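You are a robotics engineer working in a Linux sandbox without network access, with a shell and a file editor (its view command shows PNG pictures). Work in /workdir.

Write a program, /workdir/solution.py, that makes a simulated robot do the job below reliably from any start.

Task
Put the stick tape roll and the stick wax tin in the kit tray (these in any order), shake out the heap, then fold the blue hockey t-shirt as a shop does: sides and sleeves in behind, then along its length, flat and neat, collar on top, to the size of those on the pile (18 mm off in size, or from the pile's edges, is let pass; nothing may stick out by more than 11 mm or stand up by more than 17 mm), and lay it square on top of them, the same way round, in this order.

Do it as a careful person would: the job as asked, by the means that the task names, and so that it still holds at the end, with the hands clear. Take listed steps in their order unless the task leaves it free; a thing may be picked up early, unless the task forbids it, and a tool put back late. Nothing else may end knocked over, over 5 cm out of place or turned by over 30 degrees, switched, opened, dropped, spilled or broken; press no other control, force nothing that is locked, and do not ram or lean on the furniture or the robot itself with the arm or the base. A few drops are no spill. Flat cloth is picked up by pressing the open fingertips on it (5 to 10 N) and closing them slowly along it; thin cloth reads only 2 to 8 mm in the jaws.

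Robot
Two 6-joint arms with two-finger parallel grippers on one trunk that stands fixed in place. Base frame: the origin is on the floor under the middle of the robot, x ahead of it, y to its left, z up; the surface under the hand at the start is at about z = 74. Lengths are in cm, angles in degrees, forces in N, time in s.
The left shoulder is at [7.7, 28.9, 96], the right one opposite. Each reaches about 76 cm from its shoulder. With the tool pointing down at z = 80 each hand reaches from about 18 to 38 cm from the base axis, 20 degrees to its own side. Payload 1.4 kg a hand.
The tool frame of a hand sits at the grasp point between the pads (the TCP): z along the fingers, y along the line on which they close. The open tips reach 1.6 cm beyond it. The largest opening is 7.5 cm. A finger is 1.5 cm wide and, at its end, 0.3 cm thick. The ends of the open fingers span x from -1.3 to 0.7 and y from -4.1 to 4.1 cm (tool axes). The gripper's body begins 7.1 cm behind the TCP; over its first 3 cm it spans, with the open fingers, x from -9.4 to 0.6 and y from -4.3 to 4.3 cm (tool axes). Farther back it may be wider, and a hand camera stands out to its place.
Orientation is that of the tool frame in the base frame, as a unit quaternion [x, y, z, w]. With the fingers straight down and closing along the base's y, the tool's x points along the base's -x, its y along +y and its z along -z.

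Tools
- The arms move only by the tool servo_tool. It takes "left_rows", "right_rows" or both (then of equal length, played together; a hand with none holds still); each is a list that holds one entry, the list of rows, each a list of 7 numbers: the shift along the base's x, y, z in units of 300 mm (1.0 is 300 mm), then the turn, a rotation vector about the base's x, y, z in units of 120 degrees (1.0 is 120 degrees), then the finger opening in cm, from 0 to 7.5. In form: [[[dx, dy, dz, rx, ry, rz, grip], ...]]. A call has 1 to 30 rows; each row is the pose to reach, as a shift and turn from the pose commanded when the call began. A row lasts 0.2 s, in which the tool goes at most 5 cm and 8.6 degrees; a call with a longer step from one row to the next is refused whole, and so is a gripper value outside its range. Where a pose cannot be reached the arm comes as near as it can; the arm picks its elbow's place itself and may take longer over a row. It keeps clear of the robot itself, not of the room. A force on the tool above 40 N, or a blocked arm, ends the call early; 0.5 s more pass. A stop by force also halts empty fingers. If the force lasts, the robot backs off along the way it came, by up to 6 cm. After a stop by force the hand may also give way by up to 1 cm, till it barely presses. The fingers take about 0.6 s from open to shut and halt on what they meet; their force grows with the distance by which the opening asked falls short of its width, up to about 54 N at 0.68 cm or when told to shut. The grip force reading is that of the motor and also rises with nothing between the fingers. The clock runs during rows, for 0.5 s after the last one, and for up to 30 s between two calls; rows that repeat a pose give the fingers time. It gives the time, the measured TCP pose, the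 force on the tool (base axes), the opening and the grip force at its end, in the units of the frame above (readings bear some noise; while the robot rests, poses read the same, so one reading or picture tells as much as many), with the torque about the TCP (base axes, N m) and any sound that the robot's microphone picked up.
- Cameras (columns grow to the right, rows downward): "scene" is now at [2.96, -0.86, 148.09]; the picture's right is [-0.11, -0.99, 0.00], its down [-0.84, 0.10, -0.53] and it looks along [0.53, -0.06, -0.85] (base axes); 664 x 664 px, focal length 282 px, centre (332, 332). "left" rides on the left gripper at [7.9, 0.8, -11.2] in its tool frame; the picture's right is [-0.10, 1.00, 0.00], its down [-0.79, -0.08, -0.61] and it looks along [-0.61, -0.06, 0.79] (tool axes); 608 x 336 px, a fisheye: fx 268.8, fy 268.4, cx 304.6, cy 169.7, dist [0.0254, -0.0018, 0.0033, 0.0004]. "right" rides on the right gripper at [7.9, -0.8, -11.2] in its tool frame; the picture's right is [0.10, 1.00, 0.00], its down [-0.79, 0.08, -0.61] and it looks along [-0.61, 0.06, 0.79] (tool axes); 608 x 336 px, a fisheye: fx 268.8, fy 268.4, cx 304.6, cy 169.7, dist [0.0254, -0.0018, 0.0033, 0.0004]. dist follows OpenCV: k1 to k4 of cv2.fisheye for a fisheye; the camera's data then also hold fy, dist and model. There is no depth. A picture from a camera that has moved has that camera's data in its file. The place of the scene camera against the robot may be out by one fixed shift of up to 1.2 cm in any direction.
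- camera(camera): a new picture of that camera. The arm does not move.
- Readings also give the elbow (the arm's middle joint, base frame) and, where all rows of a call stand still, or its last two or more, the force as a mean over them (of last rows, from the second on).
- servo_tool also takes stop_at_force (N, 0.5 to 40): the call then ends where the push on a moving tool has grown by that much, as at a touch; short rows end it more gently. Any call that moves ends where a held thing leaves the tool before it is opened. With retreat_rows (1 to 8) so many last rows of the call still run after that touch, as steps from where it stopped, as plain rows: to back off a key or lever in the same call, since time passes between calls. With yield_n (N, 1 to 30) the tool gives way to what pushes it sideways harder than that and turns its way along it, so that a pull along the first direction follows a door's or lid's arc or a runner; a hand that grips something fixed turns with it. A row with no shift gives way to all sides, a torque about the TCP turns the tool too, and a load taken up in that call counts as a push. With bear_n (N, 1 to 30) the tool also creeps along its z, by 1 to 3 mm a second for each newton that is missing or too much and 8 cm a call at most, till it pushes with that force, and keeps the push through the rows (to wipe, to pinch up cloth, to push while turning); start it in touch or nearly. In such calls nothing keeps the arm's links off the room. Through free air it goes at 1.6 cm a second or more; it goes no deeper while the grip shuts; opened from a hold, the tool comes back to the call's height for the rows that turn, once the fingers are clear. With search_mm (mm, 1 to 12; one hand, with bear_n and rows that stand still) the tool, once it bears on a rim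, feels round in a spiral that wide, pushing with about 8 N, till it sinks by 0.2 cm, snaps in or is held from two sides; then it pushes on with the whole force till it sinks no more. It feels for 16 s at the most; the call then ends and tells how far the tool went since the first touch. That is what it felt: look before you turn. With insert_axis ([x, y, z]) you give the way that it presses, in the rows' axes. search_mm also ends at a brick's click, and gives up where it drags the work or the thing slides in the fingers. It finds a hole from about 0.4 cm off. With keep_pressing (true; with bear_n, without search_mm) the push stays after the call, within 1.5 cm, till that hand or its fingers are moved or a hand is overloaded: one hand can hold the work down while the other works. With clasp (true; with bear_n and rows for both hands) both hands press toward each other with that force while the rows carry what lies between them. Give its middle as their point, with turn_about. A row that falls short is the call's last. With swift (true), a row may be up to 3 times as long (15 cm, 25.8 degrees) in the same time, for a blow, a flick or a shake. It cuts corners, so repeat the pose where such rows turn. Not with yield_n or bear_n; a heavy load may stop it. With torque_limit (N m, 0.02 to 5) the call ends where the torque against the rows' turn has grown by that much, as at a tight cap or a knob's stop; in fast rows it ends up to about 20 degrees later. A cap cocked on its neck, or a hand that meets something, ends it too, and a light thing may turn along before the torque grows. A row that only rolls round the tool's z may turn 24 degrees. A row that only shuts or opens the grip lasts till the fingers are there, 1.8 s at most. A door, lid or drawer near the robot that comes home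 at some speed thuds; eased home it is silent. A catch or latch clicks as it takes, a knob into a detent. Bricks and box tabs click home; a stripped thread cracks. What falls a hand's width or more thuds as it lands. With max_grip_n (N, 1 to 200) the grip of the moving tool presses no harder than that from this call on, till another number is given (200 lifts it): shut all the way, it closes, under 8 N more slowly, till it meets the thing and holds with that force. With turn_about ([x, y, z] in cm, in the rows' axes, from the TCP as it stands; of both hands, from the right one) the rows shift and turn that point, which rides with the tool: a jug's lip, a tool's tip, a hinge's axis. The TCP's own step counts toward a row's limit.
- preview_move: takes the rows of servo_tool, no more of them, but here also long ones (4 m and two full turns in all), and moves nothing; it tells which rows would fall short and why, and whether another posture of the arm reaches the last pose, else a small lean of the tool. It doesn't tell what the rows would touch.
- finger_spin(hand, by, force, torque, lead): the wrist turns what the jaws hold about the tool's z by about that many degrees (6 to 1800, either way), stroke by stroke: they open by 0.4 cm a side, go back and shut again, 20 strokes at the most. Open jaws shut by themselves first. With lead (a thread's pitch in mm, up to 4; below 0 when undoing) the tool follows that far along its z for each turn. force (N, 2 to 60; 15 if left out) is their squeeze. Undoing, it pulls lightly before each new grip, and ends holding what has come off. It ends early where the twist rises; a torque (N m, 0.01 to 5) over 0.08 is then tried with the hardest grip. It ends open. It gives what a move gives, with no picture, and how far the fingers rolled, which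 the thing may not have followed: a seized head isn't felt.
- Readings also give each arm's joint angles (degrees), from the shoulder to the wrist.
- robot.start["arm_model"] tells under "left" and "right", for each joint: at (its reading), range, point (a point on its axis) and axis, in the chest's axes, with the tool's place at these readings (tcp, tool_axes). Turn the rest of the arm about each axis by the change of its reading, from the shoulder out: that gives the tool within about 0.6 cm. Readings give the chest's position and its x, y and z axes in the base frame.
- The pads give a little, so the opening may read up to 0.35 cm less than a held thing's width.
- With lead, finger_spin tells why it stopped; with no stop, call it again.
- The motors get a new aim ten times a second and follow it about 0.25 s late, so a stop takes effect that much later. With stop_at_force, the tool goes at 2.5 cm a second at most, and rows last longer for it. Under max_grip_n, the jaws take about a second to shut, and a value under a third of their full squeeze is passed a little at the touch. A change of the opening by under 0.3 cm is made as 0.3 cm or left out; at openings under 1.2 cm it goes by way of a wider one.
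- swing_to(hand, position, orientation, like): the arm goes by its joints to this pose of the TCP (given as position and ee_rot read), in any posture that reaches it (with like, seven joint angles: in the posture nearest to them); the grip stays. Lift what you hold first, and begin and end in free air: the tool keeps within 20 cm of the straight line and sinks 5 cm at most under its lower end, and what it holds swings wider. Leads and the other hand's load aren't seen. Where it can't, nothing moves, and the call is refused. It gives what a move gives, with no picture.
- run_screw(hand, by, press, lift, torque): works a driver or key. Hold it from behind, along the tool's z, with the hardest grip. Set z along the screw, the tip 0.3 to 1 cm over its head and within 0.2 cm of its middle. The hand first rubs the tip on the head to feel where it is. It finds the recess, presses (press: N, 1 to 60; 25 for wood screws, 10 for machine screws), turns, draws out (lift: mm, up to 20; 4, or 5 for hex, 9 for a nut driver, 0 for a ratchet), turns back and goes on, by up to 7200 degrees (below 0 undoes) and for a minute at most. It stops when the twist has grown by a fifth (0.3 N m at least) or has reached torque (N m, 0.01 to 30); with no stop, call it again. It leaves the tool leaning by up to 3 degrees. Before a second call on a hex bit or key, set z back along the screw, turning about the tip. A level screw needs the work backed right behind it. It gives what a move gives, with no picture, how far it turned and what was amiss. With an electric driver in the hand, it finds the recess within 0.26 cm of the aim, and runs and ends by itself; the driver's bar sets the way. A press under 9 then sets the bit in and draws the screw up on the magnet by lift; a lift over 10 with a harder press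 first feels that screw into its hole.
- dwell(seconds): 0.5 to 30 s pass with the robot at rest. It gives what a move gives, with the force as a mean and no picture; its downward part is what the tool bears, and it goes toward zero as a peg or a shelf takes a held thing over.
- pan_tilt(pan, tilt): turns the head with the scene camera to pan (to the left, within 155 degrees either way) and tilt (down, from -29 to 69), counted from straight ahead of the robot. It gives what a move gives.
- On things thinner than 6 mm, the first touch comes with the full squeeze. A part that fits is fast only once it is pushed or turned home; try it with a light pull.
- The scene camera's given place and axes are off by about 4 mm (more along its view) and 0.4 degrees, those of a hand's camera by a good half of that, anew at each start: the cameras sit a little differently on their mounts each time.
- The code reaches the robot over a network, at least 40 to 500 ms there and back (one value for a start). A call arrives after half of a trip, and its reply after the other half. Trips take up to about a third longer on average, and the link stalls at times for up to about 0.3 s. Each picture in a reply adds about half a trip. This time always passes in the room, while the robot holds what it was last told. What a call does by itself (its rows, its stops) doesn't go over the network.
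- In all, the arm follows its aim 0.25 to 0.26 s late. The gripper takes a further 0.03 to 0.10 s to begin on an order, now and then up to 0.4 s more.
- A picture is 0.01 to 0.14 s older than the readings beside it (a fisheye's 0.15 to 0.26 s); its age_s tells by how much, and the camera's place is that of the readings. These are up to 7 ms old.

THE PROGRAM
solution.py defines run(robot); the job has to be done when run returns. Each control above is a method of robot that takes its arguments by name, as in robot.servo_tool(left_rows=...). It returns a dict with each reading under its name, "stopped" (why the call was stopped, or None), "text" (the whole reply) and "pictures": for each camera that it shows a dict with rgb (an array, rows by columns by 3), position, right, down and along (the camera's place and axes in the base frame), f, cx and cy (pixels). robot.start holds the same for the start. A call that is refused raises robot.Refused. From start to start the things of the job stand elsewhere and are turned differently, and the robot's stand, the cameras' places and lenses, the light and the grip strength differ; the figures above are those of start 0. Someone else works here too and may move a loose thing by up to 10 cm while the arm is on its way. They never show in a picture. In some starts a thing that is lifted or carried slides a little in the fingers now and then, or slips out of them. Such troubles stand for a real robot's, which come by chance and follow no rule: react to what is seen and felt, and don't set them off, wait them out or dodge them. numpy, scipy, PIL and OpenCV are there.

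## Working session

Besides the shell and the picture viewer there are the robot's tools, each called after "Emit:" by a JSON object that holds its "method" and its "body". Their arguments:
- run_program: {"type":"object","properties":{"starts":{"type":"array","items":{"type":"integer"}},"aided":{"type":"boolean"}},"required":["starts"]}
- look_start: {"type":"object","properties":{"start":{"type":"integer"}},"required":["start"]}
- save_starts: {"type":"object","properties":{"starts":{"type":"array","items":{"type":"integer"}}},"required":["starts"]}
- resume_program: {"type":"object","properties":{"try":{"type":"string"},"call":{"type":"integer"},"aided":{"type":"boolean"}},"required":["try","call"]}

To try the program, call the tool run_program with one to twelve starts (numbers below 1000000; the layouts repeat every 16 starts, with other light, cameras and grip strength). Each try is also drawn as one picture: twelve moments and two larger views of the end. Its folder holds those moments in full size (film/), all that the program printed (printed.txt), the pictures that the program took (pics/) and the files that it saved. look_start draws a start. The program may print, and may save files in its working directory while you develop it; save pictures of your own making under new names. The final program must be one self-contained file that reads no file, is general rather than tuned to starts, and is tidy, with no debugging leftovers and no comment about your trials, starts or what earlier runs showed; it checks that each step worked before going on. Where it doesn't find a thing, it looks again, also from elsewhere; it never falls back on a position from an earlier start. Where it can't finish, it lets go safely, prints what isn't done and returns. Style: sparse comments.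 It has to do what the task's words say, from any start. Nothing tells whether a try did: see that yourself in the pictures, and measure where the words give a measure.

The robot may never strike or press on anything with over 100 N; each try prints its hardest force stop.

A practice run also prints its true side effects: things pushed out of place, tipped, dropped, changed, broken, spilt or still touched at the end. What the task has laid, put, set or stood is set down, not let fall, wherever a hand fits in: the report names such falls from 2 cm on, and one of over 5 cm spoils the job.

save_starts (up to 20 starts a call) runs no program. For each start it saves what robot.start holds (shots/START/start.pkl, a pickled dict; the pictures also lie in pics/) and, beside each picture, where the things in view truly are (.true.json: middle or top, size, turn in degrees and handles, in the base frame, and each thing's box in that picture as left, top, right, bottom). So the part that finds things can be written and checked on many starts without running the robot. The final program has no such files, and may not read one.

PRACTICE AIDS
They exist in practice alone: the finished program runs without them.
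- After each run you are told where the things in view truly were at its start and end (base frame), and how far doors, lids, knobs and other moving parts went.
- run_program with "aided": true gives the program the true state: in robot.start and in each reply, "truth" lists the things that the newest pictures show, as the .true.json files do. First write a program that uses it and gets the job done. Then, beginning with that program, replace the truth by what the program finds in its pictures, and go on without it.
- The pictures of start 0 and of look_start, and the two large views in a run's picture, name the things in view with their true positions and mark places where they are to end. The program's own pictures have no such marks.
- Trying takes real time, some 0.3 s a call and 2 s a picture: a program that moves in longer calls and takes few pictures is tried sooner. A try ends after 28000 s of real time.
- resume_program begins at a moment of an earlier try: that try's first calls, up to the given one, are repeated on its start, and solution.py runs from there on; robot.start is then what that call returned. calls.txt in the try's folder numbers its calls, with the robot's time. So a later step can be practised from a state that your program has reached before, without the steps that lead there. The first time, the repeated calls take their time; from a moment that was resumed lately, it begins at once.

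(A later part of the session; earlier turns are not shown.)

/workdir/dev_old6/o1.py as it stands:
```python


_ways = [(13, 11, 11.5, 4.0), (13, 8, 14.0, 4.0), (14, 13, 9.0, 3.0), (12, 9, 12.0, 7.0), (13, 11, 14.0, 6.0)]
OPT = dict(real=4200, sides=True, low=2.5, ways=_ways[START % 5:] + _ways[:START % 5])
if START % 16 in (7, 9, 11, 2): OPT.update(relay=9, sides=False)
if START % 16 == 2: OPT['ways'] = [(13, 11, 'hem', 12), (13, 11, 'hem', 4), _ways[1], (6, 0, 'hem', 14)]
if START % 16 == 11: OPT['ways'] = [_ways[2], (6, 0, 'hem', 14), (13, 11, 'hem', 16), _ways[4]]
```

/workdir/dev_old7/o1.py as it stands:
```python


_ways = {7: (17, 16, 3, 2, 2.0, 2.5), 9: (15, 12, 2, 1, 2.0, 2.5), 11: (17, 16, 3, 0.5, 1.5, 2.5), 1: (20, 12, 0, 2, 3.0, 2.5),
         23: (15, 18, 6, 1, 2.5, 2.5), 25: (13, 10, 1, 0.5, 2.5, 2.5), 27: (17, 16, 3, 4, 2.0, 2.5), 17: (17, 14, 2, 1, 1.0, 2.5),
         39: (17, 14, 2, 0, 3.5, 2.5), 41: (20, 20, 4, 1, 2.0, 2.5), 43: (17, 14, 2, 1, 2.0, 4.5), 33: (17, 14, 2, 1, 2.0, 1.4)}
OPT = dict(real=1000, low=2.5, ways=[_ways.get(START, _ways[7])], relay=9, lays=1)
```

View /workdir/v/a.png

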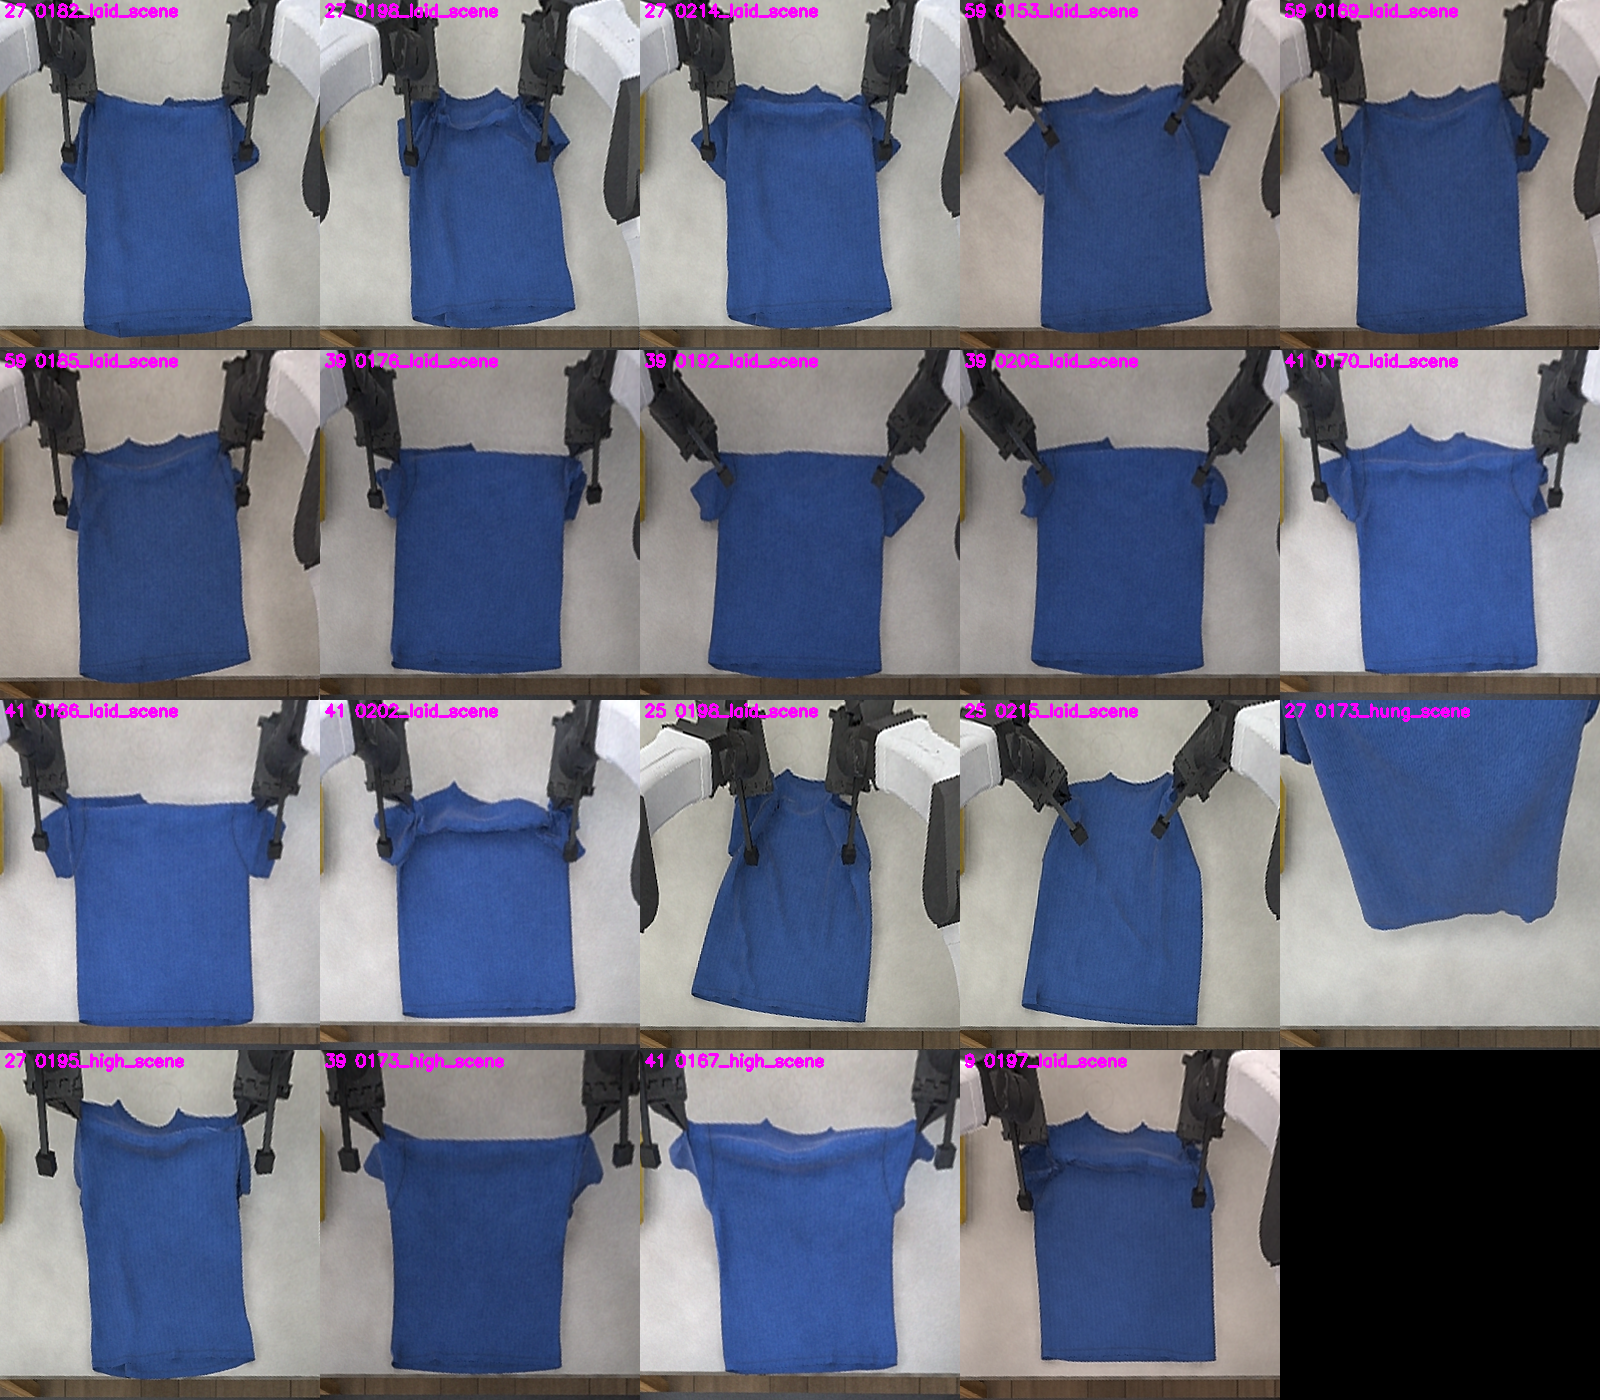

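```bash
cd /workdir; sed -n '/YOKE/,$p' runs/027_start55/log.txt | cut -c1-190; sed -n '/YOKE/,/WAY/p' runs/027_start11/log.txt | cut -c1-190; sed -n '/YOKE/,/WAY/p' runs/027_start59/log.txt | cut -c1-190; grep -h "real=" runs/027_start59/log.txt | awk '{print $1,$2,$3}' | tr '\n' ';'
```

```text
YOKE [13.5 16.3] -49.25 0.25 False
MARK spread 89
  outline right at [ 31.6 -26.1] was [0.  0.2] now [2.4 1.2] misfit 0.2 pitch 0.0 yaw -49.25
  outline right at [ 31.6 -26.1] was [2.4 1.2] now [1.  0.8] misfit 0.12 pitch 0.0 yaw -49.25
touch    t=119.2 real=741 right tip [ 34.5 -25.   74.2] cmd [ 34.5 -25.   74.2] F [-0.1, -1.9, 6.7] w 2.97 gf 0.2 
    miss [-1.7 -0.4] along, across [-0.8 -1.6]
  outline right at [ 31.6 -26.1] was [1.1 0.7] now [1.8 0.7] misfit 0.17 pitch 0.0 yaw -49.25
touch    t=122.1 real=785 right tip [ 32.6 -25.5  74.2] cmd [ 32.5 -25.5  74.2] F [-0.8, 0.3, 6.4] w 2.97 gf 0.1 
    miss [0.8 0.2] along, across [0.4 0.7]
shut     t=124.1 real=811 right tip [ 32.6 -25.4  74.2] cmd [ 32.6 -25.5  74.2] F [-1.2, 0.6, 7.9] w 0.29 gf 53.3 
closed   t=124.1 real=811 right tip [ 32.6 -25.4  74.2] cmd [ 32.6 -25.5  74.2] F [-1.2, 0.6, 7.9] w 0.29 gf 53.3 
HELD right [ 43.9 -13.8] 0.0
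  outline left at [52.8 -7.8] was [ 0.1 -0.8] now [ 1.1 -1.2] misfit 0.1 pitch 33.0 yaw -49.25
  outline left at [52.8 -7.8] was [ 0.8 -0.8] now [0.2 1.1] misfit 0.2 pitch 33.0 yaw -49.25
touch    t=131.6 real=911 left tip [53.8 -8.6 75. ] cmd [53.7 -8.6 75. ] F [-3.9, 3.5, 7.5] w 3.04 gf 0.0 
    miss [-0.5  1.6] along, across [-1.5  0.7]
  outline left at [52.8 -7.8] was [0.4 0.9] now [1.5 2.6] misfit 0.33 pitch 33.0 yaw -49.25
touch    t=134.5 real=946 left tip [53.2 -7.5 75. ] cmd [53.1 -7.4 74.9] F [0.7, -1.7, 9.9] w 3.02 gf 0.0 
    miss [1.3 2.2] along, across [-0.8  2.4]
shut     t=136.7 real=970 left tip [53.3 -7.4 74.9] cmd [53.2 -7.3 74.8] F [-2.5, 1.2, 8.8] w 0.11 gf 39.8 
MISS0    t=136.7 real=970 left tip [53.3 -7.4 74.9] cmd [53.2 -7.3 74.8] F [-2.5, 1.2, 8.8] w 0.11 gf 39.8 
  outline left at [51.9 -7.5] was [1.6 2.5] now [2.6 3.4] misfit 0.48 pitch 29.0 yaw -49.25
  outline left at [51.9 -7.5] was [2.6 3.4] now [3.5 4.8] misfit 0.52 pitch 28.88 yaw -50.54
touch    t=141.7 real=1032 left tip [54.4 -3.9 75. ] cmd [54.4 -3.8 75. ] F [-4.2, 2.8, 5.6] w 3.38 gf 0.0 
    miss [1.1 1.1] along, across [-0.2  1.5]
  outline left at [51.9 -7.5] was [3.6 4.7] now [3.  5.4] misfit 0.5 pitch 28.88 yaw -50.54
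shut     t=148.7 real=1127 left tip [58.1 -4.9 74.9] cmd [58.1 -4.8 74.8] F [0.6, -0.1, 10.8] w 0.0 gf 43.7 
MISS5    t=148.7 real=1127 left tip [58.1 -4.9 74.9] cmd [58.1 -4.8 74.8] F [0.6, -0.1, 10.8] w 0.0 gf 43.7 
  outline left at [51.  -7.1] was [3.6 4.7] now [1.8 4.9] misfit 1.16 pitch 29.0 yaw -49.25
TROUBLE the t-shirt is not where it was
  PTS look t=160 hR(39.6,-1.0,74.2) hL(31.2,25.8,74.2) sL(58.6,2.0,74.1) sR(21.9,-29.2,68.4) nk(43.7,-22.1,74.2) top 76.6
FIT 0 [ 27.3 -25.2] 66.0 3.91
MARK shake_out 126
DONE False
YOKE [ 9.4 10.2] -42.0 0.26 False
MARK spread 90
  outline right at [ 29.6 -30.9] was [-0.5  0.7] now [0.  0.1] misfit 0.13 pitch 0.0 yaw -42.0
  outline right at [ 29.6 -30.9] was [0.  0.1] now [-0.   0.3] misfit 0.17 pitch 0.0 yaw -42.0
touch    t=142.1 real=870 right tip [ 29.6 -30.8  74.1] cmd [ 29.6 -30.9  74.1] F [0.1, 0.3, 7.9] w 2.99 gf 0.1 
    miss [-0.1  0.2] along, across [-0.2  0.1]
shut     t=144.8 real=896 right tip [ 29.5 -30.8  74.1] cmd [ 29.5 -30.8  74.1] F [-1.7, -0.5, 6.8] w 0.0 gf 31.2 
MISS0    t=144.8 real=896 right tip [ 29.5 -30.8  74.1] cmd [ 29.5 -30.8  74.1] F [-1.7, -0.5, 6.8] w 0.0 gf 31.2 
  outline right at [ 29.2 -29.9] was [-0.   0.3] now [-0.2  0.3] misfit 0.23 pitch 0.0 yaw -42.0
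  outline right at [ 29.2 -29.9] was [-0.2  0.3] now [-0.1  0.4] misfit 0.23 pitch 0.0 yaw -42.0
touch    t=150.4 real=945 right tip [ 28.6 -29.9  74.2] cmd [ 28.6 -29.9  74.2] F [-0.7, -0.8, 8.8] w 3.38 gf 0.0 
    miss [0.5 0.4] along, across [0.1 0.7]
shut     t=153.4 real=976 right tip [ 28.5 -29.9  74. ] cmd [ 28.5 -29.9  74. ] F [-1.2, -1.5, 10.1] w 0.0 gf 43.3 
MISS5    t=153.4 real=976 right tip [ 28.5 -29.9  74. ] cmd [ 28.5 -29.9  74. ] F [-1.2, -1.5, 10.1] w 0.0 gf 43.3 
  outline right at [ 28.8 -29. ] was [-0.1  0.4] now [-0.2  0.3] misfit 0.25 pitch -0.0 yaw -42.0
  outline right at [ 28.8 -29. ] was [-0.2  0.3] now [0.1 0.4] misfit 0.24 pitch -0.0 yaw -42.0
touch    t=159.0 real=1028 right tip [ 28.1 -28.7  74.2] cmd [ 28.1 -28.7  74.2] F [-0.9, 0.4, 4.4] w 3.76 gf 0.0 
    miss [0.9 0.2] along, across [0.5 0.7]
shut     t=166.3 real=1114 right tip [ 28.2 -28.5  74.1] cmd [ 28.2 -28.6  74.1] F [-0.1, -1.5, 11.2] w 0.4 gf 8.3 
wait     t=167.7 real=1130 right tip [ 28.2 -28.5  74.1] cmd [ 28.2 -28.6  74.1] F [1.4, 0.5, 11.0] w 0.4 gf 8.4 
wait     t=169.0 real=1146 right tip [ 28.2 -28.6  74.4] cmd [ 28.2 -28.6  74.6] F [0.2, 0.2, -0.6] w 0.4 gf 8.0 
wait     t=170.4 real=1162 right tip [ 28.1 -28.7  74.8] cmd [ 28.2 -28.6  75.1] F [-0.5, 0.0, -1.0] w 0.4 gf 7.5 
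closed   t=170.4 real=1162 right tip [ 28.1 -28.7  74.8] cmd [ 28.2 -28.6  75.1] F [-0.5, 0.0, -1.0] w 0.4 gf 7.5 
HELD right [ 40.5 -16.7] 0.0
  outline left at [52.3 -5.6] was [-0.6 -0.2] now [-0.9 -0.5] misfit 0.1 pitch 29.0 yaw -42.0
  outline left at [52.3 -5.6] was [-0.9 -0.5] now [-1.2 -0.6] misfit 0.1 pitch 29.0 yaw -42.0
touch    t=178.4 real=1258 left tip [51.6 -6.2 74.4] cmd [51.5 -6.1 74.4] F [-4.0, 2.8, 5.9] w 2.99 gf 0.1 
    miss [-0.5 -0.1] along, across [-0.3 -0.4]
shut     t=185.6 real=1333 left tip [52.  -6.6 74.3] cmd [52.  -6.6 74.3] F [-3.5, 2.5, 7.5] w 0.0 gf 10.4 
MISS0    t=185.6 real=1333 left tip [52.  -6.6 74.3] cmd [52.  -6.6 74.3] F [-3.5, 2.5, 7.5] w 0.0 gf 10.4 
  outline left at [51.3 -5.4] was [-1.2 -0.6] now [-1.  -1.6] misfit 0.14 pitch 24.0 yaw -42.0
  outline left at [51.3 -5.4] was [-1.2 -1.5] now [-1.2 -1.5] misfit 0.1 pitch 23.9 yaw -43.06
touch    t=191.2 real=1399 left tip [49.4 -6.4 74.5] cmd [49.4 -6.4 74.5] F [-4.3, 3.7, 7.4] w 3.38 gf 0.0 
    miss [ 0.7 -0.5] along, across [0.8 0.2]
shut     t=193.9 real=1434 left tip [50.  -6.9 74.3] cmd [49.9 -6.9 74.3] F [-5.0, 3.0, 7.9] w 0.16 gf 55.9 
closed   t=193.9 real=1434 left tip [50.  -6.9 74.3] cmd [49.9 -6.9 74.3] F [-5.0, 3.0, 7.9] w 0.16 gf 55.9 
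HELD left [41.7 15.8] -1.06
  PTS hung t=201 hR(37.4,-13.9,85.3) hL(43.7,14.4,86.3) sL(43.5,14.2,112.8) sR(50.2,-17.2,117.5) nk(48.1,-3.5,119.9) top 127.6
WAY (2.5, 0, 1, 0) span 30.93
YOKE [13.3 19.9] -51.25 0.22 False
MARK spread 86
  outline right at [ 29.9 -23.1] was [-0.4 -0.2] now [ 0.4 -0.7] misfit 0.17 pitch 0.0 yaw -51.25
  outline right at [ 29.9 -23.1] was [ 0.4 -0.7] now [-1.3 -1.3] misfit 0.19 pitch 0.0 yaw -51.25
touch    t=122.1 real=752 right tip [ 30.6 -23.8  74.1] cmd [ 30.5 -23.8  74.1] F [-0.1, -1.8, 11.4] w 3.04 gf 0.0 
    miss [-1.9 -0.8] along, across [-0.6 -2. ]
  outline right at [ 29.9 -23.1] was [-1.3 -1.4] now [ 0.3 -1.2] misfit 0.16 pitch 0.0 yaw -51.25
touch    t=125.3 real=787 right tip [ 28.5 -24.9  74.1] cmd [ 28.5 -24.9  74.1] F [0.2, -2.2, 12.0] w 3.04 gf 0.0 
    miss [1.6 0.7] along, across [0.4 1.7]
shut     t=127.9 real=812 right tip [ 28.5 -24.9  74. ] cmd [ 28.5 -24.9  74. ] F [-1.8, 0.1, 7.3] w 0.24 gf 40.2 
closed   t=127.9 real=812 right tip [ 28.5 -24.9  74. ] cmd [ 28.5 -24.9  74. ] F [-1.8, 0.1, 7.3] w 0.24 gf 40.2 
HELD right [ 44.  -15.7] -0.0
  outline left at [51.7 -5.6] was [ 0.7 -0.9] now [ 1.5 -1.6] misfit 0.11 pitch 29.0 yaw -51.25
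  outline left at [51.7 -5.6] was [ 1.3 -1.3] now [ 1.3 -1.5] misfit 0.18 pitch 29.0 yaw -51.25
touch    t=135.6 real=901 left tip [53.1 -6.8 74.4] cmd [53.1 -6.8 74.4] F [-3.8, 3.7, 4.6] w 3.04 gf 0.1 
    miss [-0.2 -0.3] along, across [ 0.1 -0.3]
shut     t=138.2 real=935 left tip [53.6 -7.5 74.4] cmd [53.5 -7.5 74.3] F [-3.8, 2.0, 6.1] w 0.18 gf 34.9 
closed   t=138.2 real=935 left tip [53.6 -7.5 74.4] cmd [53.5 -7.5 74.3] F [-3.8, 2.0, 6.1] w 0.18 gf 34.9 
HELD left [45.  14.2] 0.0
  PTS hung t=145 hR(40.6,-18.2,83.0) hL(41.3,14.3,81.4) sL(42.9,18.2,114.3) sR(39.8,-18.9,115.0) nk(47.8,-3.2,124.4) top 125.8
WAY (2.5, 0, 1, 40) span 28.4
gripped t=18.0 real=27;put t=23.6 real=36;gripped t=41.9 real=62;put t=47.8 real=73;wall t=65.2 real=102;slid t=67.9 real=108;touch t=79.9 real=143;shut t=82.8 real=178;closed t=82.8 real=178;touch t=89.8 real=289;shut t=92.5 real=330;closed t=92.5 real=330;touch t=122.1 real=752;touch t=125.3 real=787;shut t=127.9 real=812;closed t=127.9 real=812;touch t=135.6 real=901;shut t=138.2 real=935;closed t=138.2 real=935;laid t=153.6 real=1112;laid t=153.6 real=1112;laid t=169.6 real=1266;laid t=169.6 real=1266;laid t=185.8 real=1408;laid t=185.8 real=1408;
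```

```bash
cd /workdir; ls runs/027_start55/pics | tail -12; cat dev/v2.py; python3 dev/v2.py $(ls runs/027_start55/pics/*left.png | tail -7) $(ls runs/027_start55/pics/*scene.png | tail -2 | head -1)
```

```text
124_left.json
124_left.png
129_left.json
129_left.png
132_left.json
132_left.png
137_left.json
137_left.png
141_left.json
141_left.png
147_scene.json
147_scene.png
"""python3 dev/v2.py cols files..."""
import sys; sys.path.insert(0,'/workdir/dev')
from util import *
import os
fs=[g for f in sys.argv[2:] for g in sorted(glob.glob(f if f.endswith('png') else 'runs/'+f.split(':')[0]+'/pics/'+f.split(':')[1]+'*.png'))]
k=float(os.environ.get('K',0.8))
sheet([cv2.resize(load(f)['rgb'][:270,50:560],None,fx=k,fy=k,interpolation=cv2.INTER_AREA if k<1 else cv2.INTER_CUBIC) for f in fs],int(sys.argv[1]),'/workdir/v/b.png',[f.split('start')[1].split('/')[0]+' '+f.split('/')[-1][:-4] for f in fs])Traceback (most recent call last):
  File "/workdir/dev/v2.py", line 7, in <module>
    sheet([cv2.resize(load(f)['rgb'][:270,50:560],None,fx=k,fy=k,interpolation=cv2.INTER_AREA if k<1 else cv2.INTER_CUBIC) for f in fs],int(sys.argv[1]),'/workdir/v/b.png',[f.split('start')[1].split('/')[0]+' '+f.split('/')[-1][:-4] for f in fs])
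                                                                                                                                        ~~~^^^^^^^^^^^^^
ValueError: invalid literal for int() with base 10: 'runs/027_start55/pics/118_left.png'
```

```bash
cd /workdir; ls; wc -l dev/*.py; cat dev/mk.sh; cat dev/o1.py
```

```text
dev
dev_old1
dev_old2
dev_old3
dev_old4
dev_old5
dev_old6
dev_old7
pics
runs
shots
solution.py
start0
v
    24 dev/all.py
    84 dev/common.py
   105 dev/dbg.py
    32 dev/e1.py
     6 dev/e2.py
    30 dev/e3.py
    46 dev/e4.py
   212 dev/e5.py
   243 dev/e6.py
    23 dev/e7.py
    20 dev/e8.py
    19 dev/e9.py
    15 dev/fin.py
    29 dev/fin2.py
    30 dev/fitcol.py
    31 dev/fitcol2.py
    17 dev/fitcol3.py
    25 dev/fitcol4.py
    37 dev/fitcol5.py
    16 dev/fitcol6.py
   256 dev/fold.py
   228 dev/heap.py
   388 dev/lib.py
    96 dev/main.py
     2 dev/matplotlib_free.py
   138 dev/mock.py
   167 dev/moves.py
     8 dev/o1.py
     3 dev/o2.py
    42 dev/probe.py
    15 dev/probe2.py
    36 dev/probe_old.py
    19 dev/show.py
     3 dev/sub.py
    10 dev/t2.py
    13 dev/t_things.py
     6 dev/t_vis.py
   247 dev/things.py
   153 dev/tow.py
    18 dev/util.py
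    10 dev/v1.py
     7 dev/v2.py
   427 dev/vis.py
  3336 total
#!/bin/bash
cd /workdir/dev; cat lib.py vis.py things.py moves.py fold.py heap.py tow.py dbg.py main.py "$@" > ../solution.py; python3 -c "import ast;ast.parse(open('../solution.py').read())"


_V = [(2.5, 0, 1, 0), (14, 0, 6, 0), (14, 5, 5, 0), (14, 0, 6, 40), (2.5, 0, 1, 40), (7, 0, 0, 0)]
_S = {7: (11, 'right', (0, 1, 3)), 9: (14, 'left', (1, 4, 0)), 11: (17, 'right', (0, 2, 5)), 23: (20, 'left', (5, 0, 4)),
      25: (11, 'right', (2, 4, 5)), 27: (14, 'left', (0, 2, 5)), 39: (17, 'right', (1, 4, 3)), 41: (20, 'left', (1, 0, 2)),
      43: (11, 'left', (1, 5, 0)), 55: (14, 'right', (3, 5, 2)), 57: (17, 'left', (5, 3, 0)), 59: (14, 'right', (4, 0, 1))}
_b, _tip, _w = _S.get(START, _S[7])
OPT = dict(real=2000, low=2.5, ways=[_V[k] for k in _w], b=_b, tip=_tip, relay=9, lays=3, nohome=True, shakes=0)
```

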